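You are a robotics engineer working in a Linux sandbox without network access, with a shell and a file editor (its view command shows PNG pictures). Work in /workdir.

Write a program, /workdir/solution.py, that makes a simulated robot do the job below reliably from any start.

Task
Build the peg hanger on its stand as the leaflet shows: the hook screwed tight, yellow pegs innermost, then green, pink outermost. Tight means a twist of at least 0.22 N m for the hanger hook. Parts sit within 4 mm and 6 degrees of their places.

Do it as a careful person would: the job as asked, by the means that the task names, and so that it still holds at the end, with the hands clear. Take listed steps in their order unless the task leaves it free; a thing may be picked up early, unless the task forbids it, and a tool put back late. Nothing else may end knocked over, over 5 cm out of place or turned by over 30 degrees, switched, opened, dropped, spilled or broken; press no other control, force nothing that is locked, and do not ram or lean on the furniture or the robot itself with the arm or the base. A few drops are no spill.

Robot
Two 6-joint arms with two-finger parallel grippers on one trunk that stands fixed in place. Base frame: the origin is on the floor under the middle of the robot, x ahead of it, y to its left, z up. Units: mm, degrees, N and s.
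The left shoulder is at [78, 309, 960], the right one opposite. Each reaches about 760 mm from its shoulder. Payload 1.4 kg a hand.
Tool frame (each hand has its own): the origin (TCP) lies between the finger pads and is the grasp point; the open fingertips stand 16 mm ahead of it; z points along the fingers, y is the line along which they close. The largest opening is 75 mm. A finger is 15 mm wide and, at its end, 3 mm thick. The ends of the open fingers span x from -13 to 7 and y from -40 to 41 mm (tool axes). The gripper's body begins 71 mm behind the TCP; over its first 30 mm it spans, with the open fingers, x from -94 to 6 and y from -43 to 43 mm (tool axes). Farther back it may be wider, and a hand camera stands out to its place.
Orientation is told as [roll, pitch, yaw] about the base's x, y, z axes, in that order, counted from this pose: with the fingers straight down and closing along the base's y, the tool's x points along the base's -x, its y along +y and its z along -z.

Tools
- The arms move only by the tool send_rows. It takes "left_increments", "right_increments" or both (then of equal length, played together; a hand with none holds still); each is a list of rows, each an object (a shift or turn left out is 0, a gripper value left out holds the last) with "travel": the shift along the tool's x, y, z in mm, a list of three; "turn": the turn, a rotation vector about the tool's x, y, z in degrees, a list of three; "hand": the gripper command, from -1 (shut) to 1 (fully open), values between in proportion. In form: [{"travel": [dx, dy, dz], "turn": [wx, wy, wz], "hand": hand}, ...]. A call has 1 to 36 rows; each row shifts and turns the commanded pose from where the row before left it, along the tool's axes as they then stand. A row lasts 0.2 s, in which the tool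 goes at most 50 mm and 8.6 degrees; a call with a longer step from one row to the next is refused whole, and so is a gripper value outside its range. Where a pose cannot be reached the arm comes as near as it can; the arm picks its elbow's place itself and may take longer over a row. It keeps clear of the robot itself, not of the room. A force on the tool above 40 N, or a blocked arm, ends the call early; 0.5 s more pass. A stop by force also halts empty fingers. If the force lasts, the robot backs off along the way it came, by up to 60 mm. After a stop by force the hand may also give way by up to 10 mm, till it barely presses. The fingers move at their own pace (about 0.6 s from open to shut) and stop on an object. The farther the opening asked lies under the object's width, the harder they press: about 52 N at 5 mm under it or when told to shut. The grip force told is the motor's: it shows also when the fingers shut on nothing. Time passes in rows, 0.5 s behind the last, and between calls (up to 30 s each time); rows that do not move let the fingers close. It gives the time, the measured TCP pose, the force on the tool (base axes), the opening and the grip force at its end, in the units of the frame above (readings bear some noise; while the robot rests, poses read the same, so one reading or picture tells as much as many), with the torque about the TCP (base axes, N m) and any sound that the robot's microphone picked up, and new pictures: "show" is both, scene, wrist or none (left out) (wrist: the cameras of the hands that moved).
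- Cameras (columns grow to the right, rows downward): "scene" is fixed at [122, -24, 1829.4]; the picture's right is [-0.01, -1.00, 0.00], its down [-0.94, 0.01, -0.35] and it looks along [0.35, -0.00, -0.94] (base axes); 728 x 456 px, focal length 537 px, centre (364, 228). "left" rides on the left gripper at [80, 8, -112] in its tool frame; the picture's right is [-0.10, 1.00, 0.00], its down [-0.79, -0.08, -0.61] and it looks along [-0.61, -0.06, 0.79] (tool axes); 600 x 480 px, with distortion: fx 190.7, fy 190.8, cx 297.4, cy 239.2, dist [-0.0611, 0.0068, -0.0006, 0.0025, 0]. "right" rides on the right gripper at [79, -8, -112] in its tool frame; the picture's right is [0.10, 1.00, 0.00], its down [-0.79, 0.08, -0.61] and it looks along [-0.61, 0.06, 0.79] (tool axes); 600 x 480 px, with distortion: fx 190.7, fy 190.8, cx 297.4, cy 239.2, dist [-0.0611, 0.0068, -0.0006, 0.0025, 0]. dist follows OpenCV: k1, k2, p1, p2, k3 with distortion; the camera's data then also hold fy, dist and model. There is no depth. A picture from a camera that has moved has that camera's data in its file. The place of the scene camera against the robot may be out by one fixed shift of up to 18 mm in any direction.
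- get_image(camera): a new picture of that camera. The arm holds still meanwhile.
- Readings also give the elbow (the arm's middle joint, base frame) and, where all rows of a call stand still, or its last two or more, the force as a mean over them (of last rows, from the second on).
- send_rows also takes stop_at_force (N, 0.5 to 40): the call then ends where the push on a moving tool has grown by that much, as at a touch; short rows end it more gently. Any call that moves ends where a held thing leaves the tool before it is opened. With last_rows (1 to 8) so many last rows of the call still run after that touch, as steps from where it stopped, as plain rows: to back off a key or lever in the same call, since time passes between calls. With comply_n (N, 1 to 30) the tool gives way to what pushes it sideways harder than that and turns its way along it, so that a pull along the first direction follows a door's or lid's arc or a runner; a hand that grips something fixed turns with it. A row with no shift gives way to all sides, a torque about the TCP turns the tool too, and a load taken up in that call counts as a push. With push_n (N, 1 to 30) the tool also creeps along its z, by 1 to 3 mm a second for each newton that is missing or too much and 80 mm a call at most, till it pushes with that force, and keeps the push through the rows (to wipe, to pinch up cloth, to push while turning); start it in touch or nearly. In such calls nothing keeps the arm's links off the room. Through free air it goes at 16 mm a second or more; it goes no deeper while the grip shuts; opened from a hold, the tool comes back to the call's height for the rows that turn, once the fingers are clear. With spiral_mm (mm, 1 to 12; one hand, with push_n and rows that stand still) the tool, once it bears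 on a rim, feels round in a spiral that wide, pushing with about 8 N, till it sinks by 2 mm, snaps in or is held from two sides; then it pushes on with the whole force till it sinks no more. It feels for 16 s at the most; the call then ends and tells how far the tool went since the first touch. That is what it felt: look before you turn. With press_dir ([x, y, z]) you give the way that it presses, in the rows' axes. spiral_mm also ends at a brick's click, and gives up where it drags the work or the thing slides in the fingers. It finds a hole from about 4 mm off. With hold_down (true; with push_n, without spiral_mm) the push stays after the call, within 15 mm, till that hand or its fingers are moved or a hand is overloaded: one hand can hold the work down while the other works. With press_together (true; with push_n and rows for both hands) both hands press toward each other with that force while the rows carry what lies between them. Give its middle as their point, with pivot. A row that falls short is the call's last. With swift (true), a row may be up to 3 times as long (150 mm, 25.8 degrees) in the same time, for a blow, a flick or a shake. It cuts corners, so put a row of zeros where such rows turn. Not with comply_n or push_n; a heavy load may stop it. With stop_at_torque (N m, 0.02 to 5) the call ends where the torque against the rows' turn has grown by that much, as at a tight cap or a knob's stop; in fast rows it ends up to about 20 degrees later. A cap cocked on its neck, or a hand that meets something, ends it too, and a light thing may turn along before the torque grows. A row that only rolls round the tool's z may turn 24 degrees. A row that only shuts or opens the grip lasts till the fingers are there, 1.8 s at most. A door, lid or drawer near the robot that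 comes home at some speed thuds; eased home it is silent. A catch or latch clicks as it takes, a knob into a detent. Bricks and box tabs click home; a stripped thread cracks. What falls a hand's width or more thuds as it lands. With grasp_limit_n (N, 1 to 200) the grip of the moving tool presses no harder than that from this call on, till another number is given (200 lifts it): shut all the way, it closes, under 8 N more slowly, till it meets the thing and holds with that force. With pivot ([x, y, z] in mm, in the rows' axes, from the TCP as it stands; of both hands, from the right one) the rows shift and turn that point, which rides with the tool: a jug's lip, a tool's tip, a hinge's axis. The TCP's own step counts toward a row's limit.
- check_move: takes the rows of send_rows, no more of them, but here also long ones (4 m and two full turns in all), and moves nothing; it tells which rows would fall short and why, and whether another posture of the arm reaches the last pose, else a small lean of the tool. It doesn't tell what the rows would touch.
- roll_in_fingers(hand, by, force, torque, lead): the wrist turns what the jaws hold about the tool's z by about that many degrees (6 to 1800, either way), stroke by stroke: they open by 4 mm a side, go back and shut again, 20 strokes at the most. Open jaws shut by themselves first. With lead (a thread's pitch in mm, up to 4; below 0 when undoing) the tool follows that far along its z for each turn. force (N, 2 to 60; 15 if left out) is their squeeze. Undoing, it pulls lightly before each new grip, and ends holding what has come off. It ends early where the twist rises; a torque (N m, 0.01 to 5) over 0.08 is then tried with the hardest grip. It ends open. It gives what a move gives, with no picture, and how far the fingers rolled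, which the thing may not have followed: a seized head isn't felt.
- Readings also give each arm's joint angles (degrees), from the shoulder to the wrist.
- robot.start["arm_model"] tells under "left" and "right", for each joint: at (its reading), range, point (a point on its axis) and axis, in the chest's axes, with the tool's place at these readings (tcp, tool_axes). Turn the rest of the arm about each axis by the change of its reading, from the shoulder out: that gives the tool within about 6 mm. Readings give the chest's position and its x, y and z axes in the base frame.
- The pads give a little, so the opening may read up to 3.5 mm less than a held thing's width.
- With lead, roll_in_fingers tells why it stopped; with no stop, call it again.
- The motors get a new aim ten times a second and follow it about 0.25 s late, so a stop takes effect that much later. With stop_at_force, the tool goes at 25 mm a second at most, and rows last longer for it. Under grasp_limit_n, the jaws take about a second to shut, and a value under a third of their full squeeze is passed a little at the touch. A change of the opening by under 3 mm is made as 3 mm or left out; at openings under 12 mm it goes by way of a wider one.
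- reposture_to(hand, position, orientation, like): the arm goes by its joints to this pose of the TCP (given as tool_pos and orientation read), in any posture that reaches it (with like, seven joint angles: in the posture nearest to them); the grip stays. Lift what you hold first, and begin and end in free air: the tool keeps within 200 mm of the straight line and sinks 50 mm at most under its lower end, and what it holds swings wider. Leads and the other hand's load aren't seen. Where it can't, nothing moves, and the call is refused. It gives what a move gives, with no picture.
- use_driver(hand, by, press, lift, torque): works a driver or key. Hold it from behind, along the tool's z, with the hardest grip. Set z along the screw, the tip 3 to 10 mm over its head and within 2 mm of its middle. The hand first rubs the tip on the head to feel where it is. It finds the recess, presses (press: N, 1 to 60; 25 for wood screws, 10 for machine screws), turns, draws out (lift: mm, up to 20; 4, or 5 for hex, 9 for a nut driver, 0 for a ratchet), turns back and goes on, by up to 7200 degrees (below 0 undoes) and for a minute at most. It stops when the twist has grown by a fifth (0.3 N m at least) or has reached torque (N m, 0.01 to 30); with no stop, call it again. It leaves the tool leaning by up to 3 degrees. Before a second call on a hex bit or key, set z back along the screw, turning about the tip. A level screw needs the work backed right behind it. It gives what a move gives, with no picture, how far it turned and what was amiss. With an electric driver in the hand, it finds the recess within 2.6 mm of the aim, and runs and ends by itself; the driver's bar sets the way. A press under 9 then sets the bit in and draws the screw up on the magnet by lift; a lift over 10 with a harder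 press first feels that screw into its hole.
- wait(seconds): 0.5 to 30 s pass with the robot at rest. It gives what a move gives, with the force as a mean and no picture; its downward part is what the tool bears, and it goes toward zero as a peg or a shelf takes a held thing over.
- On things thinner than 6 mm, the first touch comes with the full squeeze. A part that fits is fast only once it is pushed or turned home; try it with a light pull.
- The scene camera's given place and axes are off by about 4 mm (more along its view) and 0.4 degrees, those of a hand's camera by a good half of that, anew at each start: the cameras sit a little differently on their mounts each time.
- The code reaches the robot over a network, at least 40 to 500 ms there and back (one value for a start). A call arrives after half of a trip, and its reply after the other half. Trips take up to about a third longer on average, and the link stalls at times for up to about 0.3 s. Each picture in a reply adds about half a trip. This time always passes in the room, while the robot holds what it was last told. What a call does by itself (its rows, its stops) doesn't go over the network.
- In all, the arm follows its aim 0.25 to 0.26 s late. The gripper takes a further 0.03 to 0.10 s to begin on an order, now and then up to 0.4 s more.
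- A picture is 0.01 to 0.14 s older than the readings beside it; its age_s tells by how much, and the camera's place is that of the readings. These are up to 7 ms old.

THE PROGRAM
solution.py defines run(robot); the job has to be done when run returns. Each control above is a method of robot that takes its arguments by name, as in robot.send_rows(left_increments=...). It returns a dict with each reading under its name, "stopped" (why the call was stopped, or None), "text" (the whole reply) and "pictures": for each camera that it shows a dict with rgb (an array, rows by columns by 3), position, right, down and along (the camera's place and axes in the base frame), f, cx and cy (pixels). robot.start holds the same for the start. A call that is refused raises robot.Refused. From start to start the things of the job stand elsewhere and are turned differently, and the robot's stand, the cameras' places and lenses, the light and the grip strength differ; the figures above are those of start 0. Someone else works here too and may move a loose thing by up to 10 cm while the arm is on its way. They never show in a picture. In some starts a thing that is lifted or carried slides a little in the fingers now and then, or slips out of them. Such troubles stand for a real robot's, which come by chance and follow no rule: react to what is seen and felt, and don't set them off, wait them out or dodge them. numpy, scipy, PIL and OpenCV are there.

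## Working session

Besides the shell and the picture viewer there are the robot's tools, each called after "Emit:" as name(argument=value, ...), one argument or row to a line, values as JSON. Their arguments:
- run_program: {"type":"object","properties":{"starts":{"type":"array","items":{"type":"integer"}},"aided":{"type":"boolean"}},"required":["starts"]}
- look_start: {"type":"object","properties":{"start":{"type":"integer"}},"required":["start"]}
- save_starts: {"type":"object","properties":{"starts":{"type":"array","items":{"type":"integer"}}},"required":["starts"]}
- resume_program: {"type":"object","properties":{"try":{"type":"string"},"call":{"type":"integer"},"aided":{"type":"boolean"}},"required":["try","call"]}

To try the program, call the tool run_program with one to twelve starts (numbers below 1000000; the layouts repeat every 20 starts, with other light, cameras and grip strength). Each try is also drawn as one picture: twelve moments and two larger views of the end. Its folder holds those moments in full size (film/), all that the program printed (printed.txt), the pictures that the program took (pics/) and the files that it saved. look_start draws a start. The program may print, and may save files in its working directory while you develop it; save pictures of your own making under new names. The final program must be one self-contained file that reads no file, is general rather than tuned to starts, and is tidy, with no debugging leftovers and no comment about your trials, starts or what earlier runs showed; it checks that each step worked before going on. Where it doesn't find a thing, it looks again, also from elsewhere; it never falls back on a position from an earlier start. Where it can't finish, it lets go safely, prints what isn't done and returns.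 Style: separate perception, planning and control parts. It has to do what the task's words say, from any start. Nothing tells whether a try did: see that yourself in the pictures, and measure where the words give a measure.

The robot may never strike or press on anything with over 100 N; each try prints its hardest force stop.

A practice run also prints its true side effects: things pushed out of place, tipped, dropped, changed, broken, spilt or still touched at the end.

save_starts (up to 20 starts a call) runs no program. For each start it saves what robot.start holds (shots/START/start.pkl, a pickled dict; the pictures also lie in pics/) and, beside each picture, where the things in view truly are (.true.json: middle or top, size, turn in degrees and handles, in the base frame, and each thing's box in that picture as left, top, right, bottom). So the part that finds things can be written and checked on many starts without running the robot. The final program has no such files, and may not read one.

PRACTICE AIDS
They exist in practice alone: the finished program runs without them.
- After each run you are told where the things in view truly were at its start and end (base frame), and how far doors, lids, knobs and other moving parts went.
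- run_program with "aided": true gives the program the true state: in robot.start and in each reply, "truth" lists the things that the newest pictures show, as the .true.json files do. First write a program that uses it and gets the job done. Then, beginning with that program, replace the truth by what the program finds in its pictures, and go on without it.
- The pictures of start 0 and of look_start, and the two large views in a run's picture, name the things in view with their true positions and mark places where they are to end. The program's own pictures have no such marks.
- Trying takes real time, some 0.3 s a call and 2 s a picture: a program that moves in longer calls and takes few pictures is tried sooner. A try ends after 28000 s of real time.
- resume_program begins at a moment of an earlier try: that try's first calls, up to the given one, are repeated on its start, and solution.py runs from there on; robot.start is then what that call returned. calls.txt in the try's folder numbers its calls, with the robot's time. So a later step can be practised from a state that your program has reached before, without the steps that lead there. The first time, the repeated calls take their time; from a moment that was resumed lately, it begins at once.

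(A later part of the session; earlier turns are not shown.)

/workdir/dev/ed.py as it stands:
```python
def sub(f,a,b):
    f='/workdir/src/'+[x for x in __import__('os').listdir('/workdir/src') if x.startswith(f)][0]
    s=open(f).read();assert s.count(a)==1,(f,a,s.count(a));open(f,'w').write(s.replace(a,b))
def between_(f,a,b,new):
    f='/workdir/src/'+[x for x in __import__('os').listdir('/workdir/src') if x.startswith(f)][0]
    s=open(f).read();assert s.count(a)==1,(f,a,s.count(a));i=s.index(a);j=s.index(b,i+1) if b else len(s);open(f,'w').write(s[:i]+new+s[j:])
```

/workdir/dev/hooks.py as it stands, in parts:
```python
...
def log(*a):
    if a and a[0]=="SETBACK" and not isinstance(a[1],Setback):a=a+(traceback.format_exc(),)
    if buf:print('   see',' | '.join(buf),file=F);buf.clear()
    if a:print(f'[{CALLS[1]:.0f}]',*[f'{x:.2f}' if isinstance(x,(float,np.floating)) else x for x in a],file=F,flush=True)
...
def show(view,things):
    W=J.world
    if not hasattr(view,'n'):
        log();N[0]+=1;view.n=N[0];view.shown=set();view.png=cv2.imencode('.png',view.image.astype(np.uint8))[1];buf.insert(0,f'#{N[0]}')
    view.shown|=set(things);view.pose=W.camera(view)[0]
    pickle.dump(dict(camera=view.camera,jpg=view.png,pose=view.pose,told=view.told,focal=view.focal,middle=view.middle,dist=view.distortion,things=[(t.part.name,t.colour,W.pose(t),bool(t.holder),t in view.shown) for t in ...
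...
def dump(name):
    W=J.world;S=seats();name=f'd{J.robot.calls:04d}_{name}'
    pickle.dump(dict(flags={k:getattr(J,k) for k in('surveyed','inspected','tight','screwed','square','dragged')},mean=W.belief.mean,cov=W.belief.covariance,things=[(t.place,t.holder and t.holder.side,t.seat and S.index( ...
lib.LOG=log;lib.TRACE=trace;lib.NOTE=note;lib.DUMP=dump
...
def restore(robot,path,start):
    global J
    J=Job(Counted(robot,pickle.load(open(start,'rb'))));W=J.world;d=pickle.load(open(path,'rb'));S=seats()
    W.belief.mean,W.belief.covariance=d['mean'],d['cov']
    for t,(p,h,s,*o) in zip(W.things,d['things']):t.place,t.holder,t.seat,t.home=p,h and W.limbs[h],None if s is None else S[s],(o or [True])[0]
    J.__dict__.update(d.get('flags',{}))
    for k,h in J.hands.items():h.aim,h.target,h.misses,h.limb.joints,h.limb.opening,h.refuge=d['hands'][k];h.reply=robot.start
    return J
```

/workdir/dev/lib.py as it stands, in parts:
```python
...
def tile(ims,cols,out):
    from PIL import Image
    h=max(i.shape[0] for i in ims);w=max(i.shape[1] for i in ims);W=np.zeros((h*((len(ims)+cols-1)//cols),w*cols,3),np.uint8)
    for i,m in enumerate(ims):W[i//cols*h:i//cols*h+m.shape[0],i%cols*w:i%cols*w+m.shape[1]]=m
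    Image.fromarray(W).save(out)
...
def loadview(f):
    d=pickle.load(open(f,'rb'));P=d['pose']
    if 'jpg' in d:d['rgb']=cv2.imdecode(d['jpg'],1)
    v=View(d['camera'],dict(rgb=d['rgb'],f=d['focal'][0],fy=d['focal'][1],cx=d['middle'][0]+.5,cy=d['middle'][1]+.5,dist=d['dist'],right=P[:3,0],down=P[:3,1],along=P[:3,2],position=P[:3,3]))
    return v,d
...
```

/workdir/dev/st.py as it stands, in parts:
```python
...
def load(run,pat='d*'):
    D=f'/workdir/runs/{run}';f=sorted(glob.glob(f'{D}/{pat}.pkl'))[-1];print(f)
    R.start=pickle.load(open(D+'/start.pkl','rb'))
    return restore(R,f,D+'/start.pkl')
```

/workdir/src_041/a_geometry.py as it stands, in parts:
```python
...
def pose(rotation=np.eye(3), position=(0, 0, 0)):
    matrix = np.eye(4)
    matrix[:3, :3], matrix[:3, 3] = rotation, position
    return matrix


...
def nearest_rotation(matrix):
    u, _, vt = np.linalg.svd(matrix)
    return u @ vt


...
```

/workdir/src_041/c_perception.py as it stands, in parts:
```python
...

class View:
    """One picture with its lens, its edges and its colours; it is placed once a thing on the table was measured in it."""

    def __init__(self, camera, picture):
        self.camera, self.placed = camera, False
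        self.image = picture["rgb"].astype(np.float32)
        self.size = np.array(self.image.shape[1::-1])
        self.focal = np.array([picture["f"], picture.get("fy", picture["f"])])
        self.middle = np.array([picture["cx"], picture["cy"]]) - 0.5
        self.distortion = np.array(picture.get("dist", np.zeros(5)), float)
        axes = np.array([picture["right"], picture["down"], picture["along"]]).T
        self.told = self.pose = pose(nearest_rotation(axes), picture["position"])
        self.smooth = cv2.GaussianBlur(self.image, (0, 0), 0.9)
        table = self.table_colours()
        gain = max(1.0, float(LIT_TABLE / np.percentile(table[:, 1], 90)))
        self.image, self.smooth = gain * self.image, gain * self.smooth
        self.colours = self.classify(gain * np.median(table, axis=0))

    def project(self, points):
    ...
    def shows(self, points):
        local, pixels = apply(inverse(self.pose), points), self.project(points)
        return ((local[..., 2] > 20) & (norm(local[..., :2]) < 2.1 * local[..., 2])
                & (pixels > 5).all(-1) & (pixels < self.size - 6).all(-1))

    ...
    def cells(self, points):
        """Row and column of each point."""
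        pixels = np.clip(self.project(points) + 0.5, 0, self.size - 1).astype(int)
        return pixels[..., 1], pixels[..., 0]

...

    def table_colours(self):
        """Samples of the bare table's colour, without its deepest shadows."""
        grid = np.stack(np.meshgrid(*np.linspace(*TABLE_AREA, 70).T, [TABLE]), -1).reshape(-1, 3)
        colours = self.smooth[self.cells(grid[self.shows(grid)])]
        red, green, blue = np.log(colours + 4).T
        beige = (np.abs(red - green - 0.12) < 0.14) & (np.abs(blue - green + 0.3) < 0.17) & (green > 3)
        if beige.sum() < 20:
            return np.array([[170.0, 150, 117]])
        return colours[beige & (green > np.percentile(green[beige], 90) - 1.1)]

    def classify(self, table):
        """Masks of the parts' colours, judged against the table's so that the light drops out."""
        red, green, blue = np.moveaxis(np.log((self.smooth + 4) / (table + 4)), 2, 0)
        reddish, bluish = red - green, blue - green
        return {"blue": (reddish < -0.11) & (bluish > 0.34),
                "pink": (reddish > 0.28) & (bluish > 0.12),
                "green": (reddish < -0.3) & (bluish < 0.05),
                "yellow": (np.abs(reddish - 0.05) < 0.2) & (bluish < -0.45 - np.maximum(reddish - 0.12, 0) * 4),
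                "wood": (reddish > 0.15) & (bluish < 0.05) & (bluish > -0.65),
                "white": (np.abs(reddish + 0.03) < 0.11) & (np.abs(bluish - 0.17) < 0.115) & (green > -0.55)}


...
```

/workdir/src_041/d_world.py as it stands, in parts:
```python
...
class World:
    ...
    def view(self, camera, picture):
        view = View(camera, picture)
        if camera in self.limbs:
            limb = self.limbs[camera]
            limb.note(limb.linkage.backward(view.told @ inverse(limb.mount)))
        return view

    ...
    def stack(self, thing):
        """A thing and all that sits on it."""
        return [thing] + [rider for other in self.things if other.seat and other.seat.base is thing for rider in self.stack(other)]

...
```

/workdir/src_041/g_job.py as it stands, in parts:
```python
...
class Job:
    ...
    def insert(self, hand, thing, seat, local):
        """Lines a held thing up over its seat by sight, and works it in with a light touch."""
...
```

View /workdir/v/a.png

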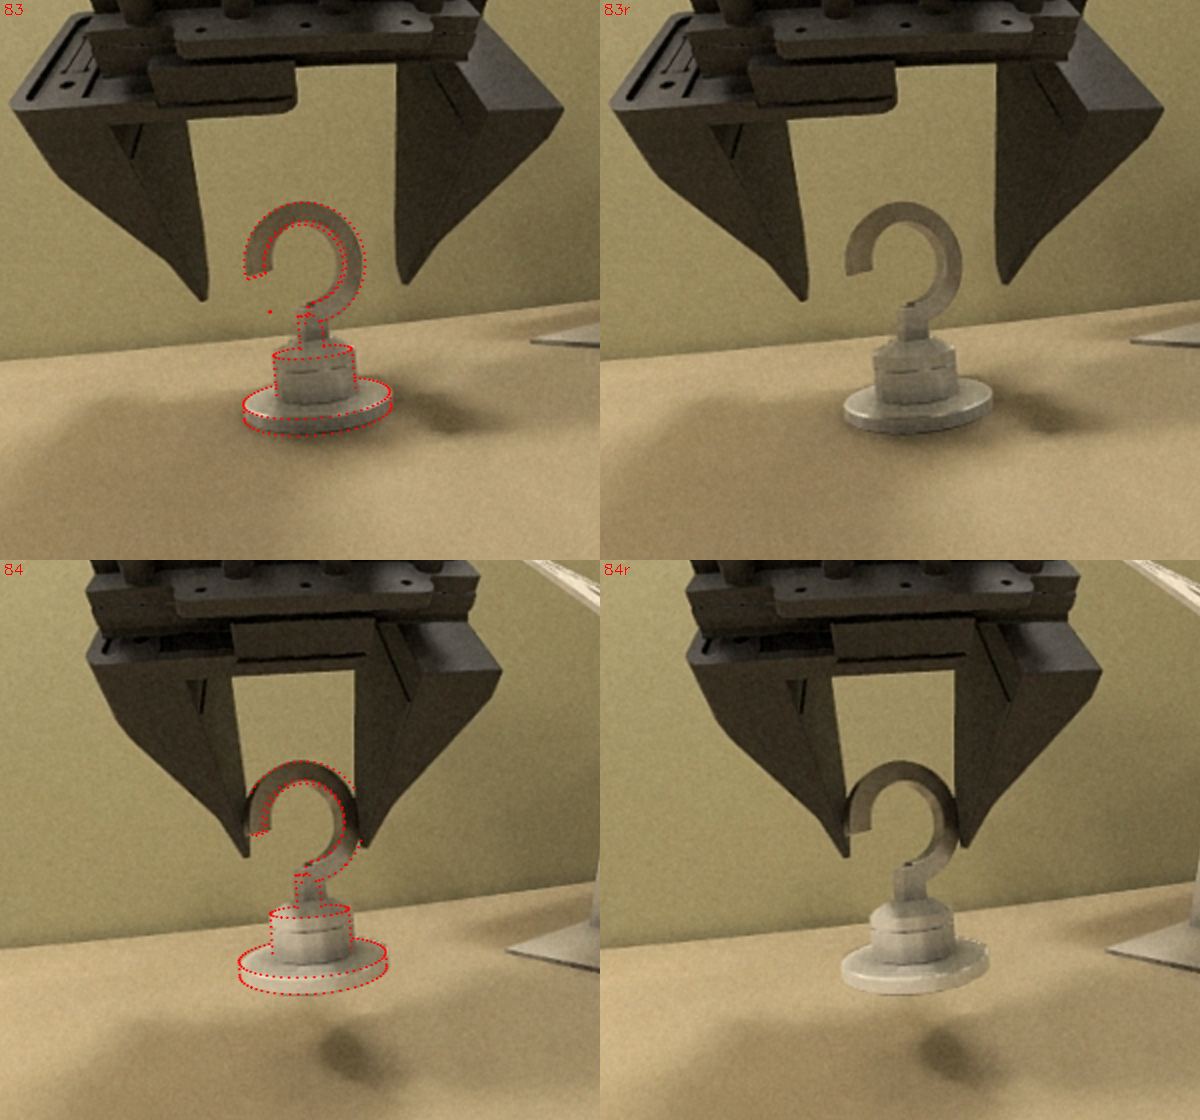

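```bash
cd /workdir; grep -l "left the tool" runs/*/log.txt | while read f; do echo $f; grep -B2 "TEXT.*left the tool" $f | cut -c1-330; done | tail -60; ls runs/*/log.txt | wc -l
```

```text
runs/025_start41/log.txt
   see #14 | hub 0.90/0.8 0.6 X0
[110] grip [ 2.28  0.26  0.2   0.03  0.35 -0.01]
[112] TEXT left ['stopped in row 5 (left hand): the held thing left the tool; the commanded pose is now the measured one']
runs/028_start53/log.txt
[1276]   miss right [-0.45  0.06  4.31 -0.12 -0.48  0.07] [-0.76  0.1  -0.07] [-11.35  20.09 106.92  28.04  86.41  -5.94]
[1276] draw 0 [-0.   -0.11  4.14]
[1280] TEXT right ['stopped in row 11 (right hand): the held thing left the tool; the commanded pose is now the measured one'] [0.0, -0.3, 0.6] [-0.01, 0.01, 0.02] [456.3, -373.4, 878.3] [ 435.43 -373.09  861.02]
runs/033_start119/log.txt
[1882]   miss left [ 0.77 -0.39  0.98 -0.28 -0.33 -0.04] [-0.5  -1.04  2.45] [53.28 62.8  58.69 -6.18 81.95 -2.16]
[1882] draw 0 [ 1.03 -0.56  1.02]
[1886] TEXT left ['stopped in row 17 (left hand): the held thing left the tool; the commanded pose is now the measured one'] [-0.7, 0.2, -0.4] [-0.02, 0.0, -0.04] [457.1, -266.8, 871.6] [ 452.37 -267.03  858.56]
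runs/041_start2000/log.txt
[1546]   miss left [ 0.58 -0.29  3.69 -0.25 -0.24 -0.16] [-0.03 -0.52  1.73] [ 53.46  61.86  60.44  -6.46 108.32  15.44]
[1546] draw 0 [ 0.77 -0.56  3.74]
[1549] TEXT left ['stopped in row 10 (left hand): the held thing left the tool; the commanded pose is now the measured one'] [1.2, -1.6, -0.2] [-0.1, 0.0, -0.01] [501.8, -227.7, 871.8] [ 499.22 -222.98  856.04]
runs/041_start2038/log.txt
[562] grip [ 0.56 -0.96  1.1  -0.02 -1.23  6.85]
[562] PLAN white hook left -2.82 43.40 [721.24 329.22 776.78] [532.94   0.64 875.2 ] True [ 0.8   0.31 -0.51]
[569] TEXT left ['heard: thud', 'stopped in row 23 (left hand): the held thing left the tool; the commanded pose is now the measured one'] [1.7, -3.1, -0.1] [0.03, 0.02, 0.03] [525.6, 9.1, 945.9] [716.26 328.36 830.53]
128
```

```bash
cd /workdir; cat src/d_world.py
```

```text
# How far a thing may have shifted: by a knock, by a slip in the fingers, or by a turn between the pads.
KNOCK, SLIP, PIVOT = spread(3.5, 4), (3.5, 1, 3.5, 2.5, 9, 2.5), (0.7, 0.3, 0.7, 1, 8, 1)
# How far a thing may be from resting flat: where it was set out, or where it fell.
FLAT, PROPPED = spread(0.5, 0.3), np.array([0.5, 0.5, 12, 10, 10, 0.3])


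class Belief:
    """A Kalman filter over the robot's calibration and the poses of all things."""

    def __init__(self):
        self.mean, self.covariance, self.used = np.zeros(300), np.zeros((300, 300)), 0

    def add(self, sigma, mean=0.0):
        block = slice(self.used, self.used + len(sigma))
        self.used, self.mean[block] = block.stop, mean
        self.loosen(block, sigma)
        return block

    def rows(self, block, matrix):
        """A Jacobian that is this matrix on the block and zero elsewhere."""
        jacobian = np.zeros((len(matrix), len(self.mean)))
        jacobian[:, block] = matrix
        return jacobian

    def spread_of(self, jacobian):
        return jacobian @ self.covariance @ jacobian.T

    def loosen(self, block, sigma):
        self.covariance[block, block] += np.diag(np.square(sigma))

    def redefine(self, block, jacobian, sigma):
        """Makes the block's error a function of all errors, plus fresh noise."""
        own, cross = self.spread_of(jacobian), jacobian @ self.covariance
        self.covariance[block], self.covariance[:, block] = cross, cross.T
        self.covariance[block, block] = own
        self.loosen(block, sigma)

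    def update(self, jacobian, surprise, noise):
        cross = self.covariance @ jacobian.T
        gain = cross @ np.linalg.inv(jacobian @ cross + noise)
        self.mean += gain @ surprise
        self.covariance -= gain @ cross.T
        self.covariance = (self.covariance + self.covariance.T) / 2


def told_pose(readings, side):
    rotation = Rotation.from_euler("xyz", readings[side + "_orientation"], degrees=True).as_matrix()
    return pose(rotation @ np.diag([-1.0, 1, -1]), readings[side + "_tool_pos"])


class Limb:
    """Where one arm truly is, given what its motors read.

    The joints' zero errors mainly turn the tool: for a hand that reaches down, a shift makes up for the rest.
    """
    REACHING_DOWN = np.array([0.0, 45, 85, 50, 90, 0])
    PLAY = np.array([0.14, 0.09, 0.06, 0.12, 0.16, 0.12])
    MASSES = np.array([1.2, 1.0, 0.5, 0.8])
    CARRIED_BY = np.triu(np.ones((4, 4)))[[0, 0, 1, 2, 3, 3]]

    def __init__(self, side, start, belief):
        self.side, self.belief = side, belief
        self.linkage = Linkage(start["arm_model"][side], np.array(start["chest position"]))
        self.mount = inverse(told_pose(start, side)) @ View(side, start["pictures"][side]).told
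        self.offsets, self.shift = belief.add([1.5, 1.2, 1.2, 4, 2, 4]), belief.add(np.zeros(3))
        belief.redefine(self.shift, belief.rows(self.offsets, -self.linkage.jacobian(self.REACHING_DOWN)[:3]), [4] * 3)
        self.sag = belief.add([0, 0.05, 0.08, 0.25, 0.5, 0.8], [0, 0.02, 0.06, 0.28, 0.68, 1.5])
        self.footing = belief.add([1.5, 1.5, 1.5, 0.6, 0.8, 0])
        self.mount_error = belief.add(MOUNT_DOUBT)
        self.play = belief.add(self.PLAY)
        self.joints, self.opening = self.linkage.backward(told_pose(start, side)), 75.0
        self.snags = collections.deque(maxlen=8)

    def note(self, joints):
        """Takes new motor angles; the play in the joints is then another."""
        travel = np.abs(joints - self.joints).max()
        if travel > 0.12:
            self.belief.mean[self.play] *= 0.4
            self.belief.redefine(self.play, self.belief.rows(self.play, 0.4 * np.eye(6)), 0.92 * self.PLAY)
            self.belief.loosen(self.offsets, [0.004 * np.sqrt(travel)] * 6)
        self.joints = joints

    def gravity(self, joints):
        """The torque of the arm's own weight about each joint, N m."""
        tool, points, axes = self.linkage.chain(joints)
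        centres = np.array([points[1:3].mean(0), points[2:4].mean(0), points[4], apply(tool, np.array([-35, 0, -90]))])
        moments = np.cross(centres[None] - points[:, None], -0.0098 * Z) @ axes[..., None]
        return (moments[..., 0] * self.MASSES * self.CARRIED_BY).sum(1)

    def shifting(self, joints):
        """The changes of the angles that shift the tool by a millimetre along each axis."""
        return np.linalg.solve(self.linkage.jacobian(self.linkage.within(joints, 2)), np.eye(6, 3))

    def bend(self, joints):
        """By how much the links stand off the motors' angles."""
        mean = self.belief.mean
        return mean[self.offsets] + mean[self.sag] * self.gravity(joints) + self.shifting(joints) @ mean[self.shift]

    def base(self):
        foot = pose(position=self.linkage.base)
        return nudge(foot, self.belief.mean[self.footing]) @ inverse(foot)

    def chain(self, joints):
        tool, points, _ = self.linkage.chain(joints + self.bend(joints))
        base = self.base()
        return base @ tool, apply(base, points)

    def tool(self):
        """The tool's pose now and its Jacobian on the belief."""
        angles = self.joints + self.bend(self.joints) + self.belief.mean[self.play]
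        tool, slopes, rows = self.base() @ self.linkage.forward(angles), self.linkage.jacobian(angles), self.belief.rows
        return tool, (rows(self.offsets, slopes) + rows(self.play, slopes)
                      + rows(self.sag, slopes * self.gravity(self.joints))
                      + rows(self.shift, slopes @ self.shifting(self.joints))
                      + rows(self.footing, carried(tool[:3, 3] - self.linkage.base)))

    def attached(self, place, block):
        """Pose and Jacobian of something fixed to the tool, whose own error is in this block."""
        tool, jacobian = self.tool()
        place = tool @ nudge(place, self.belief.mean[block])
        return place, carried(place[:3, 3] - tool[:3, 3]) @ jacobian + self.belief.rows(block, turned(tool))

    def rough_joints(self, tools):
        """About the motor angles for many tool poses; the elbow is told as straight as it may have to be."""
        tools = inverse(self.base()) @ tools
        elbow = self.linkage.backward(tools)[..., 2]
        tools[..., :3, 3] -= self.belief.mean[self.shift]
        joints = self.linkage.backward(tools) - self.belief.mean[self.offsets]
        joints[..., 2] = np.minimum(elbow, joints[..., 2] - 0.7 * (elbow - joints[..., 2]))
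        return joints

    def joints_for(self, tool):
        """The motor angles that truly put the tool there."""
        angles = joints = self.linkage.backward(inverse(self.base()) @ tool)
        for share in (0.7, 0.8, 1, 1, 1):
            joints = joints + share * (angles - self.bend(joints) - joints)
        return joints

    def bodies(self, joints=None, opening=None):
        tool, points = self.chain(self.joints if joints is None else joints)
        hand = gripper(self.opening if opening is None else opening)
        return [(body, tool @ place) for body, place in hand] + links(points)


@dataclass(eq=False)
class Thing:
    """One real thing; its place is in its holder's tool frame while it is held.  Home: seen to be right in its seat."""
    part: Part
    colour: str
    block: slice
    place: np.ndarray = None
    holder: Limb = None
    seat: "Seat" = None
    home: bool = False
    loose: bool = True

    def __str__(self):
        return f"{self.colour} {self.part.name}"


@dataclass(eq=False)
class Seat:
    """A place for a part on another thing: its poses there, how deep it goes in, its leading point,
    how far aside it may seem when it is in, and how far it has to be screwed on before it stays."""
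    base: Thing
    poses: list
    depth: float
    tip: np.ndarray
    doubt: float = 4.0
    screw: float = 0.0


class World:
    """What is known of the robot and the things on the table."""

    def __init__(self, start):
        self.belief = Belief()
        self.limbs = {side: Limb(side, start, self.belief) for side in ("left", "right")}
        self.scene_error = self.belief.add(spread(11, 0.4))
        self.things = []

    def new(self, part, colour, loose=True):
        self.things.append(Thing(part, colour, self.belief.add(np.zeros(6)), loose=loose))
        return self.things[-1]

    def known(self, *left_out):
        return [thing for thing in self.things if thing.place is not None and thing not in left_out]

    def locate(self, thing):
        if thing.holder:
            return thing.holder.attached(thing.place, thing.block)
        return nudge(thing.place, self.belief.mean[thing.block]), self.belief.rows(thing.block, np.eye(6))

    def pose(self, thing):
        return self.locate(thing)[0] if thing.holder else nudge(thing.place, self.belief.mean[thing.block])

    def grip(self, thing):
        """A held thing's pose in the tool frame."""
        return nudge(thing.place, self.belief.mean[thing.block])

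    def put(self, thing, place, sigma, like=None, holder=None):
        """Sets a thing's pose, as uncertain as the given (pose, Jacobian) that it hangs on, and sigma more."""
        jacobian = np.zeros((6, len(self.belief.mean)))
        if like:
            jacobian = carried(place[:3, 3] - like[0][:3, 3]) @ like[1]
        if holder:
            tool, of_tool = holder.tool()
            jacobian = turned(tool).T @ (jacobian - carried(place[:3, 3] - tool[:3, 3]) @ of_tool)
            place = inverse(tool) @ place
        thing.place, thing.holder, thing.seat, thing.home, self.belief.mean[thing.block] = place, holder, None, False, 0
        self.belief.redefine(thing.block, jacobian, sigma)

    def held_by(self, limb):
        return next((thing for thing in self.things if thing.holder is limb), None)

    def view(self, camera, picture):
        view = View(camera, picture)
        if camera in self.limbs:
            limb = self.limbs[camera]
            limb.note(limb.linkage.backward(view.told @ inverse(limb.mount)))
        return view

    def camera(self, view):
        if view.camera in self.limbs:
            limb = self.limbs[view.camera]
            return limb.attached(limb.mount, limb.mount_error)
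        return nudge(view.told, self.belief.mean[self.scene_error]), self.belief.rows(self.scene_error, np.eye(6))

    def calibrate(self, view):
        """Takes in where a hand's camera sees its own fingertips."""
        limb = self.limbs[view.camera]
        twist, slopes = sight_fingers(view, limb.mount, limb.opening), carried(-limb.mount[:3, 3])[:3]
        if twist is not None:
            surprise = slopes @ (twist - self.belief.mean[limb.mount_error])
            self.belief.update(self.belief.rows(limb.mount_error, slopes), surprise, 0.7 ** 2 * np.eye(3))

    def matcher(self, view, thing):
        view.pose = self.camera(view)[0]
        screens = [(other.part.body, self.pose(other), -0.15) for other in self.known(thing)]
        for side, limb in self.limbs.items():
            bodies = limb.bodies()
            screens += [(*body, 1.5) for body in bodies[:3]] if side == view.camera else [(*body, 6) for body in bodies]
        alike = [(other.part.body, self.pose(other), 2) for other in self.known(thing) if other.colour == thing.colour]
        return Matcher(view, thing.part, thing.colour, screens, alike)

    def relation(self, view, thing):
        """A thing's pose, and the Jacobian of its twist as the camera would see it."""
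        (place, of_thing), (camera, of_camera) = self.locate(thing), self.camera(view)
        return place, of_thing - carried(place[:3, 3] - camera[:3, 3]) @ of_camera

    def mishap(self, thing, sigma):
        """The covariance of a shift of a thing at rest or, along the tool's axes, of a held one between the pads."""
        if not thing.holder:
            return np.diag(np.square(sigma))
        tool = thing.holder.tool()[0]
        root = carried(self.pose(thing)[:3, 3] - apply(tool, 10 * Z)) @ turned(tool) * sigma
        return root @ root.T

    def measure(self, view, thing, shift=None):
        """Updates the belief by the thing's look in a picture.  True: seen; False: not there; None: no telling.

        With a shift that it may have had, the thing is sought that far; else it counts only where it was expected.
        """
        place, jacobian = self.relation(view, thing)
        expected, matcher = self.belief.spread_of(jacobian), self.matcher(view, thing)
        if not view.shows(apply(place, thing.part.body.core)).any():
            return None
        fit = matcher.fit(place, 2 * expected + np.diag(spread(0.5, 0.5) ** 2))
        for reach, doubtful in ((0.3, 0.75), (1, 0.68), (1, 0.6), (4, GOOD_FIT)) if shift is not None else ():
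            if fit and fit.quality < doubtful:
                fit = matcher.better(fit, matcher.fit(place, 2 * expected + reach * self.mishap(thing, shift)), 0.02 + 0.03 * reach)
        if shift is not None and fit and not (thing.holder or thing.seat):
            fit = matcher.unmistaken(fit)
        TRACE(view, thing, fit, place, expected)
        if fit is None or fit.quality < (0.8 if thing.holder else 0.9 if matcher.pale and fit.evidence > 150 else 1) * GOOD_FIT:
            missing = fit and fit.seen > 0.45 and (fit.quality < 0.35 or not thing.seat)
            return False if missing and shift is not None else None
        return self.absorb(view, thing, fit, shift)

    def absorb(self, view, thing, fit, shift=KNOCK):
        """Takes in a fit; one far off what was expected means that the thing, or else the hand, has shifted."""
        place, jacobian = self.relation(view, thing)
        moved = between(place, fit.pose)
        surprise = moved + fit.pull
        if surprise @ np.linalg.solve(self.belief.spread_of(jacobian) + fit.covariance, surprise) > (18 if shift is None else 25):
            if shift is None or thing.home and fit.evidence < 60:
                return None
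            if thing.holder:
                axes = turned(thing.holder.tool()[0])
                self.belief.covariance[thing.block, thing.block] += axes.T @ self.mishap(thing, shift) @ axes
            elif norm(moved[3:]) > 90:
                self.put(thing, fit.pose, spread(10, 5))
                return self.absorb(view, thing, fit)
            elif thing.loose:
                self.jostle(thing, spread(norm(moved[:3]) + 0.5, norm(moved[3:]) + 0.5))
                if thing.seat and thing.seat.base.seat:
                    self.jostle(thing.seat.base, spread(0.3, 2))
            if view.camera in self.limbs and not (thing.holder or view.placed):
                self.belief.loosen(self.limbs[view.camera].play, 3 * Limb.PLAY)
        self.belief.update(jacobian, surprise, fit.covariance)
        view.placed |= not thing.holder
        return True

    def discover(self, view, things, rests, slack=FLAT, support=None):
        """Hunts a picture for things of one kind that have no known place, on the table or on top of another thing."""
        missing, area = [thing for thing in things if thing.place is None], TABLE_AREA
        if not missing:
            return
        if support:
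            corners = apply(self.pose(support), support.part.body.corners)
            area = np.array([corners.min(0), corners.max(0)])[:, :2]
            rests = [shifted(rest, (corners[:, 2].max() - TABLE) * Z) for rest in rests]
        part, colour = missing[0].part, missing[0].colour
        claimed = [(other.part.body, self.pose(other), 8 if other.part is LEAFLET else 4) for other in self.known()
                   if other.colour == colour or other.part is LEAFLET]
        for fit in self.matcher(view, missing[0]).hunt(rests, 0.7 * slack, claimed, area, 6 + 3 * len(missing)):
            place = laid(rests, fit.pose, view.pose[:3, 3])
            shown = fit.quality > GOOD_FIT + 0.05 and fit.seen > (0.25 if part is LEAFLET else 0.5)
            if missing and shown and self.vacant(part, place):
                thing = missing.pop(0)
                self.put(thing, place, RESTING * spread(30, 30) + slack)
                self.absorb(view, thing, fit)

    def square_up(self, view, stand):
        """Finds how the stand's tenon is turned, which only a close picture tells."""
        (place, jacobian), matcher = self.locate(stand), Matcher(view, TENON, stand.colour, [])
        view.pose, jacobian[5] = self.camera(view)[0], 0
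        place = max((place @ at(yaw=yaw) for yaw in range(-45, 45, 2)), key=matcher.contrast)
        self.put(stand, place, (0, 0, 0, 0, 0, 4), (place, jacobian))

    def misfit(self, thing, seat):
        """How far the thing is from its place at the seat's mouth, and the Jacobian of that."""
        (place, of_thing), (base, of_base) = self.locate(thing), self.locate(seat.base)
        point, home = (apply(frame, seat.tip + seat.depth * Z) for frame in (place, base @ seat.poses[0]))
        return point - home, (carried(point - place[:3, 3]) @ of_thing - carried(home - base[:3, 3]) @ of_base)[:3]

    def judge(self, thing):
        """Notes whether a thing sits in its seat, straight and all the way down."""
        miss = self.misfit(thing, thing.seat)[0]
        tilt = lean(inverse(self.pose(thing.seat.base)) @ self.pose(thing))
        thing.home = norm(miss[:2]) < thing.seat.doubt and miss[2] < 4.5 and tilt < 8
        LOG("JUDGE", thing, miss, tilt, thing.home)
        if thing.home:
            self.tie(thing, thing.seat, 1.2)

    def tie(self, thing, seat, lift):
        """Takes in that a thing is in this seat, if perhaps so far up in it: each of the two then tells of the other."""
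        miss, jacobian = self.misfit(thing, seat)
        self.belief.update(jacobian, -miss, np.diag([0.6, 0.6, lift]) ** 2)

    def align(self, thing, place, sigma):
        """Takes in that a thing is turned about as in this pose."""
        now, jacobian = self.locate(thing)
        self.belief.update(jacobian[5:], [yaw_of(place @ inverse(now))], sigma ** 2)

    def occupant(self, seat):
        return next((thing for thing in self.things if thing.seat is seat), None)

    def filled(self, seat):
        return any(thing.seat is seat and thing.home for thing in self.things)

    def stack(self, thing):
        """A thing and all that sits on it."""
        return [thing] + [rider for other in self.things if other.seat and other.seat.base is thing for rider in self.stack(other)]

    def forget(self, thing):
        for rider in self.stack(thing):
            rider.place = rider.seat = rider.holder = None

    def expect(self, view, things, seat, in_sight=0.4):
        """Looks whether one of these things whose place is unknown is in this seat, if so much of it would show."""
        thing = next((thing for thing in things if thing.place is None), None)
        if thing is None or seat.base.place is None or self.occupant(seat):
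            return
        for local in seat.poses[::3]:
            self.put(thing, self.pose(seat.base) @ local, (1.2, 1.2, 0.6, 1.5, 1.5, 3), self.locate(seat.base))
            if self.matcher(view, thing).features(self.pose(thing)).seen > in_sight and self.measure(view, thing):
                thing.seat = seat
                return self.judge(thing)
            self.forget(thing)

    def read_holes(self, view, seats, pegs):
        """Looks which of the pegs, listed by colour, is in each of these seats."""
        for seat in (seat for seat in seats if seat.base.place is not None):
            view.pose = self.camera(view)[0]
            head = view.cells(apply(self.pose(seat.base) @ seat.poses[0], PEG.body.core * (1, 1, 0)))
            colour = max(PEG_COLOURS, key=lambda name: view.colours[name][head].mean())
            if view.colours[colour][head].mean() > 0.4:
                self.expect(view, pegs[colour], seat, 0)

    def jostle(self, thing, sigma, pivot=np.zeros(3)):
        """Notes that a thing may have shifted, with all that sits on it, about this point of it."""
        pivot = apply(self.pose(thing), pivot)
        slopes = sum(self.belief.rows(rider.block, carried(self.pose(rider)[:3, 3] - pivot).T) for rider in self.stack(thing))
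        self.belief.covariance += slopes.T @ np.diag(np.square(sigma)) @ slopes

    def swing(self, thing, angle):
        """Notes that a thing was turned about its upright axis, with all that sits on it."""
        centre = self.pose(thing)[:3, 3]
        for rider in self.stack(thing):
            self.belief.mean[rider.block] += between(self.pose(rider), swung(self.pose(rider), centre, angle))
        self.jostle(thing, (0, 0, 0, 0, 0, 0.4 * angle))

    def vacant(self, part, place):
        core = apply(place, part.body.core)
        return all((other.part.body.distance(apply(inverse(self.pose(other)), core)) < 0).mean() < 0.2
                   for other in self.known())


def laid(rests, place, eye):
    """The nearest way of resting on the table, slid along the line of sight."""
    rest = max(rests, key=lambda rest: rest[2, :3] @ place[2, :3])
    ray = place[:3, 3] - eye
    spot = place[:3, 3] + ray * (TABLE + rest[2, 3] - place[2, 3]) / ray[2]
    return pose(rot(yaw_of(place @ inverse(rest)) * Z) @ rest[:3, :3], spot)


def TRACE(*arguments):
    pass
```

```bash
cd /workdir; cat dev/lib.py; cat dev/n10.py; cat dev/n9.py; cat dev/ed.py
```

```text
"""loads the source pieces into one namespace"""
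import glob,sys,pickle,time
for _f in sorted(glob.glob('/workdir/src/[a-z]_*.py')):
    exec(compile(open(_f).read(),_f,'exec'),globals())
np.set_printoptions(suppress=True,linewidth=200,precision=2)
def overlay(view,items,sc=2,crop=None,screens=()):
    im=cv2.resize(view.image.astype(np.uint8),None,fx=sc,fy=sc,interpolation=cv2.INTER_CUBIC)
    for it in items:
        part,M=it[:2];col=it[2] if len(it)>2 else (255,0,0)
        pts=Matcher(view,part,'blue',[s for s in screens if not(s[0] is part.body and np.allclose(s[1],M,atol=12))]).features(M).points
        for p in view.project(apply(M,pts)):cv2.circle(im,tuple(np.round(((p+.5)*sc-.5)*16).astype(int)),11,col,-1,cv2.LINE_AA,4)
    if view.camera!='scene':im=im[::-1,::-1]
    if crop:im=im[crop[1]*sc:crop[3]*sc,crop[0]*sc:crop[2]*sc]
    return np.ascontiguousarray(im)
def tile(ims,cols,out):
    from PIL import Image
    h=max(i.shape[0] for i in ims);w=max(i.shape[1] for i in ims);W=np.zeros((h*((len(ims)+cols-1)//cols),w*cols,3),np.uint8)
    for i,m in enumerate(ims):W[i//cols*h:i//cols*h+m.shape[0],i%cols*w:i%cols*w+m.shape[1]]=m
    Image.fromarray(W).save(out)
def yawof(M):return np.degrees(np.arctan2(M[1,0],M[0,0]))
PARTS={p.name:p for p in(STAND,HUB,ARM,HOOK,PEG,RACK,RAILS,LEAFLET)}
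def loadview(f):
    d=pickle.load(open(f,'rb'));P=d['pose']
    if 'jpg' in d:d['rgb']=cv2.imdecode(d['jpg'],1)
    v=View(d['camera'],dict(rgb=d['rgb'],f=d['focal'][0],fy=d['focal'][1],cx=d['middle'][0]+.5,cy=d['middle'][1]+.5,dist=d['dist'],right=P[:3,0],down=P[:3,1],along=P[:3,2],position=P[:3,3]))
    return v,d
def screens_of(d,skip):
    s=[(PARTS[n].body,M,-.15) for i,(n,c,M,h,u) in enumerate(d['things']) if i!=skip]
    for k,(t,o) in d['tools'].items():s+=[(b,m,1.5 if k==d['camera'] else 6) for b,m in hand_at(t,o)[:3 if k==d['camera'] else 4]]
    return s
def matcher_of(v,d,i):
    name,col=d['things'][i][:2]
    return Matcher(v,PARTS[name],col,screens_of(d,i),[(PARTS[n].body,M,2) for k,(n,c,M,h,u) in enumerate(d['things']) if k!=i and c==col])
import sys,glob;sys.path.insert(0,'/workdir/dev')
from lib import *
ims=[];fs=[]
for f in sorted(glob.glob('/workdir/runs/033_start122/v*.pkl')):
    d=pickle.load(open(f,'rb'))
    if d['camera']=='right' and any(h and n=='peg' for n,c,M,h,u in d['things']):fs.append(f)
print(len(fs))
C=dict(blue=(0,0,255),pink=(255,0,255),green=(0,255,0),yellow=(255,255,0),wood=(140,70,0),white=(255,255,255))
for f in ['/workdir/runs/033_start122/v048.pkl',fs[0],fs[3]]:
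    v,d=loadview(f);im=np.clip(v.image,0,255).astype(np.uint8);m=im//3
    for k,c in C.items():m[v.colours[k]]=c
    e=im.copy();e[v.edges.distance.min(0)==0]=(255,0,0)
    ims+=[cv2.resize(x[::-1,::-1][130:400,150:450],None,fx=1.75,fy=1.75,interpolation=cv2.INTER_NEAREST) for x in(im,m,e)]
tile(ims,3,'/workdir/v/a.png')
"""refits the right camera's views of 122 (and others) and prints mean qualities"""
import sys,glob;sys.path.insert(0,'/workdir/dev')
from lib import *
for D,cam in (('033_start122','right'),('033_start122','left'),('030_start94','right'),('033_start127','right')):
    Q={};n=0
    for f in sorted(glob.glob(f'/workdir/runs/{D}/v*.pkl'))[:330]:
        if pickle.load(open(f,'rb'))['camera']!=cam:continue
        n+=1
        if n%2 and n>8:continue
        v,d=loadview(f)
        for i,(name,col,M,h,u) in enumerate(d['things']):
            if not u or name in('rails','leaflet') or norm(M[:3,3]-v.pose[:3,3])>330:continue
            fit=matcher_of(v,d,i).fit(M,np.diag(spread(1,1)**2))
            if fit and fit.seen>.45:Q.setdefault(name+'*'*h,[]).append(fit.quality)
        if n>90:break
    print(D,cam,{k:(len(q),*np.percentile(q,[15,50]).round(2).tolist()) for k,q in sorted(Q.items())})
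def sub(f,a,b):
    f='/workdir/src/'+[x for x in __import__('os').listdir('/workdir/src') if x.startswith(f)][0]
    s=open(f).read();assert s.count(a)==1,(f,a,s.count(a));open(f,'w').write(s.replace(a,b))
def between_(f,a,b,new):
    f='/workdir/src/'+[x for x in __import__('os').listdir('/workdir/src') if x.startswith(f)][0]
    s=open(f).read();assert s.count(a)==1,(f,a,s.count(a));i=s.index(a);j=s.index(b,i+1) if b else len(s);open(f,'w').write(s[:i]+new+s[j:])
```

```bash
cd /workdir; cat > dev/n11.py <<'E'
import sys,glob;sys.path.insert(0,'/workdir/dev')
from lib import *
C=dict(blue=(0,0,255),pink=(255,0,255),green=(0,255,0),yellow=(255,255,0),wood=(140,70,0),white=(255,255,255))
ims=[]
for n in sys.argv[2:]:
    v,d=loadview(f'/workdir/runs/{sys.argv[1]}/v{int(n):03d}.pkl');im=np.clip(v.image,0,255).astype(np.uint8);m=im//3
    for k,c in C.items():m[v.colours[k]]=c
    t=v.table_colours();print(n,len(t),np.median(t,0))
    grid = np.stack(np.meshgrid(*np.linspace(*TABLE_AREA, 70).T, [TABLE]), -1).reshape(-1, 3)
    c=v.smooth[v.cells(grid[v.shows(grid)])];r,g,b=np.log(c+4).T;print(len(c),np.percentile(r-g,[10,25,50,75,90]),np.percentile(b-g,[10,25,50,75,90]))
    ims+=[np.ascontiguousarray(x[::-1,::-1]) for x in(im,m)]
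tile(ims,2,'/workdir/v/a.png')
E
python3 dev/n11.py 041_start2096 112 125
```

```text
112 1 [170. 150. 117.]
907 [0.07 0.07 0.07 0.08 0.09] [-0.08 -0.07 -0.07 -0.05 -0.03]
125 58 [152.62 138.18 101.41]
4267 [-0.57  0.02  0.07  0.08  0.33] [-0.32 -0.08 -0.06 -0.04  0.31]
```

View /workdir/v/a.png

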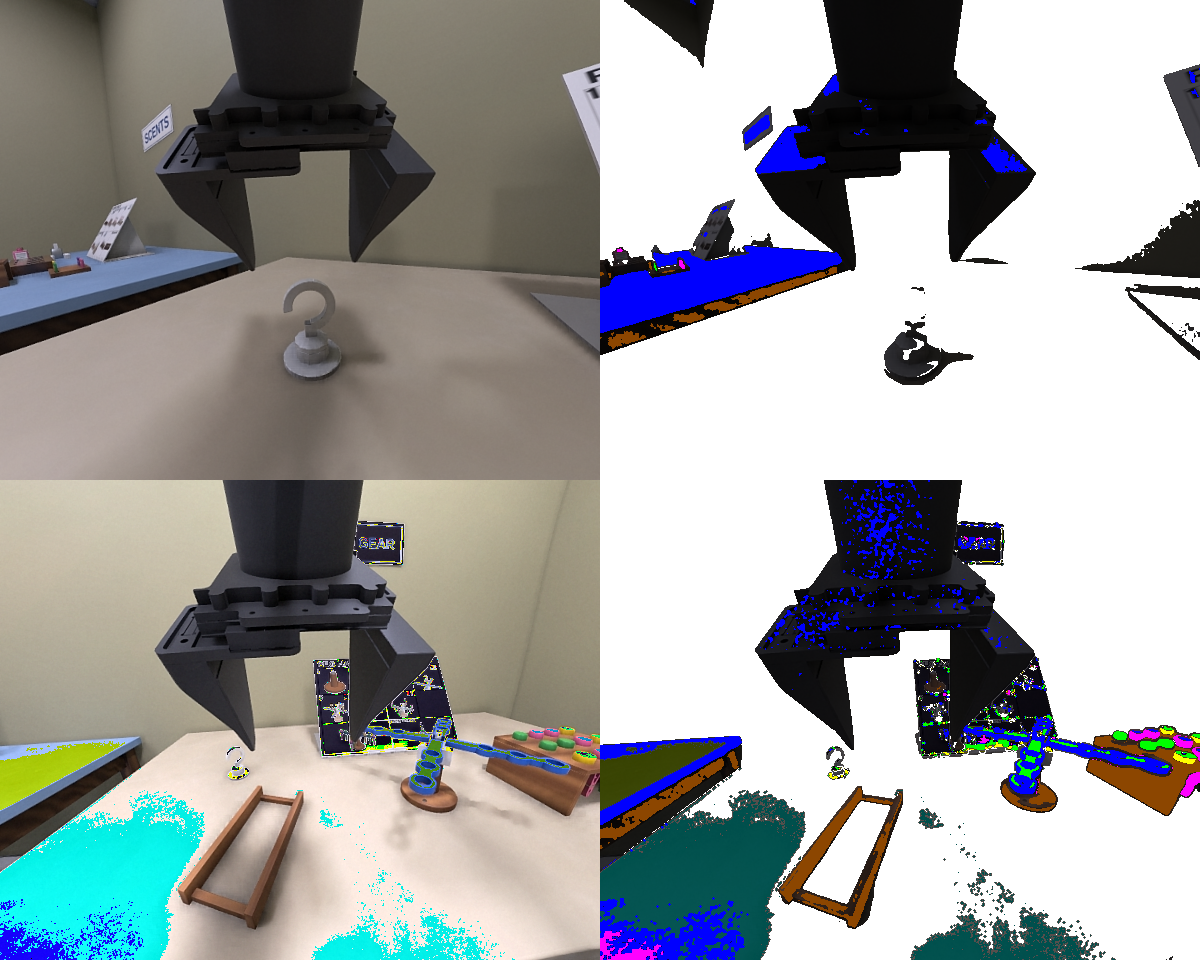

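```bash
cd /workdir; cat > /tmp/e.py <<'E'
import sys;sys.path.insert(0,'/workdir/dev')
from ed import *
sub('c_','''class View:
    """One picture with its lens, its edges and its colours; it is placed once a thing on the table was measured in it."""

    def __init__(self, camera, picture):
''','''def camera_pose(picture):
    return pose(nearest_rotation(np.array([picture["right"], picture["down"], picture["along"]]).T), picture["position"])


def hues(colours):
    """How reddish and how bluish these colours are, whatever their brightness."""
    logs = np.log(colours + 4)
    return logs[..., ::2] - logs[..., 1:2]


class View:
    """One picture with its lens, its edges and its colours; it is placed once a thing on the table was measured in it."""

    def __init__(self, camera, picture, usual_table=None):
''')
sub('c_','''        axes = np.array([picture["right"], picture["down"], picture["along"]]).T
        self.told = self.pose = pose(nearest_rotation(axes), picture["position"])
        self.smooth = cv2.GaussianBlur(self.image, (0, 0), 0.9)
        table = self.table_colours()
        gain = max(1.0, float(LIT_TABLE / np.percentile(table[:, 1], 90)))
        self.image, self.smooth = gain * self.image, gain * self.smooth
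        self.colours = self.classify(gain * np.median(table, axis=0))
''','''        self.told = self.pose = camera_pose(picture)
        self.smooth = cv2.GaussianBlur(self.image, (0, 0), 0.9)
        samples = self.table_colours(usual_table)
        self.table, gain = np.median(samples, axis=0), max(1.0, float(LIT_TABLE / np.percentile(samples[:, 1], 90)))
        self.image, self.smooth = gain * self.image, gain * self.smooth
        self.colours = self.classify(gain * self.table)
''')
between_('c_','    def table_colours(self):','    def classify','''    def table_colours(self, usual):
        """Samples of the bare table's colour, without its deepest shadows.

        They have about the hue that is usual with this camera; in its first picture, that is the commonest light one.
        """
        grid = np.stack(np.meshgrid(*np.linspace(*TABLE_AREA, 70).T, [TABLE]), -1).reshape(-1, 3)
        colours = self.smooth[self.cells(grid[self.shows(grid)])]
        if usual is None:
            light = colours[colours[:, 1] > 0.5 * np.percentile(colours[:, 1], 90)]
            usual = light[cKDTree(hues(light)).query_ball_point(hues(light), 0.04, return_length=True).argmax()]
        bare = colours[(np.abs(hues(colours) - hues(usual)) < (0.1, 0.12)).all(1) & (colours[:, 1] > 0.2 * usual[1])]
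        return bare[bare[:, 1] > 0.32 * np.percentile(bare[:, 1], 90)] if len(bare) > 20 else usual[None]

''')
sub('d_','View(side, start["pictures"][side]).told','camera_pose(start["pictures"][side])')
sub('d_','''        self.things = []

''','''        self.things, self.table_colours = [], {}

''')
sub('d_','''        view = View(camera, picture)
''','''        view = View(camera, picture, self.table_colours.get(camera))
        self.table_colours.setdefault(camera, view.table)
''')
E
python3 /tmp/e.py
sed -i 's/view.image.astype(np.uint8))\[1\]/np.clip(view.image,0,255).astype(np.uint8))[1]/' dev/hooks.py
sed -i "s/mean=W.belief.mean,cov/tables=W.table_colours,mean=W.belief.mean,cov/; s/    W.belief.mean,W.belief.covariance=d\['mean'\],d\['cov'\]/&;W.table_colours=d.get('tables',{})/" dev/hooks.py
sed -i 's/^def loadview(f):/def loadview(f,usual=None):/; s/position=P\[:3,3\]))$/position=P[:3,3]),usual)/' dev/lib.py
cat > dev/n12.py <<'E'
"""table hue: first picture against later ones"""
import sys,glob;sys.path.insert(0,'/workdir/dev')
from lib import *
import lib
def old(v):
    grid = np.stack(np.meshgrid(*np.linspace(*TABLE_AREA, 70).T, [TABLE]), -1).reshape(-1, 3)
    colours = v.smooth[v.cells(grid[v.shows(grid)])]
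    red, green, blue = np.log(colours + 4).T
    beige = (np.abs(red - green - 0.12) < 0.14) & (np.abs(blue - green + 0.3) < 0.17) & (green > 3)
    if beige.sum() < 20:return np.array([170.0, 150, 117])
    return np.median(colours[beige & (green > np.percentile(green[beige], 90) - 1.1)],0)
for D in sorted(glob.glob('/workdir/runs/03[03]_*')):
    U={};R={}
    for n,f in enumerate(sorted(glob.glob(D+'/v*.pkl'))):
        if n>8 and n%9:continue
        cam=pickle.load(open(f,'rb'))['camera'];v,d=loadview(f,U.get(cam));U.setdefault(cam,v.table)
        g=v.smooth.max()/cv2.GaussianBlur(d['rgb'].astype(np.float32),(0,0),.9).max()
        R.setdefault(cam,[]).append(np.r_[hues(v.table)-hues(U[cam]),hues(v.table)-hues(old(v)/g),np.log(v.table[1]*g/old(v)[1])])
    print(D[-12:],*[f"{k[0]} {hues(U[k])} {np.abs(r).max(0)}" for k,r in sorted(R.items())])
E
python3 dev/n12.py
```

```text
030_start103 l [ 0.07 -0.23] [0.04 0.07 0.05 0.05 0.03] r [ 0.14 -0.26] [0.03 0.06 0.01 0.01 0.05] s [ 0.15 -0.28] [0.   0.01 0.   0.01 0.02]
/030_start84 l [ 0.1  -0.27] [0.01 0.05 0.01 0.02 0.14] r [ 0.1  -0.24] [0.01 0.02 0.01 0.02 0.03] s [ 0.14 -0.25] [0.   0.01 0.   0.   0.  ]
/030_start85 l [ 0.11 -0.22] [0.03 0.04 0.01 0.05 0.06] r [ 0.12 -0.22] [0.01 0.04 0.01 0.04 0.09] s [ 0.15 -0.25] [0.   0.   0.   0.   0.01]
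/030_start87 l [ 0.18 -0.31] [0.02 0.05 0.01 0.01 0.04] r [ 0.17 -0.3 ] [0.02 0.04 0.04 0.1  0.1 ] s [ 0.18 -0.31] [0.   0.01 0.   0.01 0.03]
/030_start88 l [ 0.12 -0.27] [0.01 0.04 0.02 0.06 0.1 ] r [ 0.16 -0.32] [0.03 0.05 0.04 0.12 0.19] s [ 0.14 -0.27] [0.   0.   0.   0.01 0.03]
/030_start89 l [ 0.15 -0.27] [0.01 0.03 0.02 0.03 0.09] r [ 0.1  -0.27] [0.01 0.03 0.01 0.02 0.05] s [ 0.11 -0.23] [0.   0.01 0.   0.   0.  ]
/030_start90 l [ 0.18 -0.29] [0.01 0.02 0.   0.01 0.03] r [ 0.11 -0.25] [0.01 0.03 0.   0.01 0.01] s [ 0.1  -0.23] [0. 0. 0. 0. 0.]
/030_start91 l [ 0.12 -0.21] [0.   0.02 0.   0.01 0.03] r [ 0.11 -0.21] [0.01 0.02 0.01 0.02 0.02] s [ 0.12 -0.24] [0. 0. 0. 0. 0.]
/030_start93 l [ 0.13 -0.23] [0.02 0.02 0.02 0.03 0.04] r [ 0.18 -0.27] [0.02 0.02 0.04 0.01 0.08] s [ 0.16 -0.25] [0.   0.01 0.   0.   0.  ]
/030_start94 l [ 0.13 -0.28] [0.   0.02 0.01 0.01 0.04] r [ 0.   -0.24] [0.09 0.03 0.04 0.02 0.04] s [ 0.13 -0.27] [0.   0.   0.   0.   0.01]
/030_start95 l [ 0.08 -0.23] [0.01 0.02 0.01 0.02 0.01] r [ 0.13 -0.27] [0.01 0.04 0.01 0.02 0.03] s [ 0.1  -0.25] [0. 0. 0. 0. 0.]
/030_start96 l [ 0.14 -0.24] [0.01 0.02 0.02 0.02 0.06] r [ 0.1 -0.2] [0.01 0.03 0.02 0.03 0.1 ] s [ 0.14 -0.22] [0.   0.   0.   0.   0.01]
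033_start115 l [ 0.14 -0.29] [0.01 0.03 0.01 0.02 0.07] r [ 0.13 -0.23] [0.01 0.03 0.01 0.01 0.02] s [ 0.12 -0.24] [0.   0.01 0.   0.   0.01]
033_start117 l [ 0.22 -0.36] [0.02 0.05 0.03 0.08 0.31] r [ 0.12 -0.31] [0.02 0.02 0.02 0.04 0.11] s [ 0.13 -0.3 ] [0.   0.01 0.   0.01 0.03]
033_start118 l [ 0.16 -0.29] [0.01 0.02 0.01 0.01 0.03] r [ 0.14 -0.25] [0.   0.03 0.   0.   0.01] s [ 0.17 -0.28] [0.   0.01 0.   0.01 0.02]
033_start119 l [ 0.15 -0.23] [0.05 0.11 0.05 0.06 0.23] r [ 0.11 -0.21] [0.01 0.03 0.02 0.03 0.03] s [ 0.13 -0.21] [0.   0.01 0.   0.   0.  ]
033_start120 l [ 0.12 -0.3 ] [0.01 0.07 0.05 0.08 0.44] r [ 0.13 -0.35] [0.01 0.04 0.01 0.04 0.16] s [ 0.15 -0.3 ] [0.   0.   0.   0.01 0.02]
033_start121 l [ 0.06 -0.22] [0.03 0.04 0.02 0.01 0.02] r [ 0.07 -0.23] [0.02 0.02 0.   0.01 0.02] s [ 0.08 -0.21] [0. 0. 0. 0. 0.]
033_start122 l [ 0.13 -0.25] [0.   0.02 0.   0.01 0.01] r [ 0.13 -0.29] [0.01 0.02 0.01 0.02 0.05] s [ 0.16 -0.27] [0.   0.   0.   0.   0.01]
033_start123 l [ 0.07 -0.23] [0.03 0.05 0.03 0.02 0.04] r [ 0.11 -0.26] [0.03 0.08 0.   0.01 0.01] s [ 0.11 -0.25] [0. 0. 0. 0. 0.]
033_start124 l [ 0.1  -0.23] [0.02 0.03 0.01 0.02 0.02] r [ 0.1 -0.2] [0.02 0.03 0.03 0.03 0.1 ] s [ 0.13 -0.3 ] [0.   0.   0.   0.01 0.02]
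033_start125 l [ 0.16 -0.27] [0.01 0.08 0.02 0.05 0.16] r [ 0.12 -0.25] [0.01 0.05 0.01 0.03 0.06] s [ 0.15 -0.27] [0.   0.   0.   0.   0.01]
033_start126 l [ 0.12 -0.28] [0.01 0.05 0.01 0.03 0.11] r [ 0.15 -0.29] [0.01 0.02 0.04 0.04 0.09] s [ 0.12 -0.26] [0.   0.   0.   0.   0.01]
033_start127 l [ 0.12 -0.25] [0.02 0.05 0.   0.01 0.01] r [ 0.15 -0.29] [0.01 0.03 0.04 0.08 0.12] s [ 0.15 -0.26] [0.   0.   0.   0.01 0.01]
```

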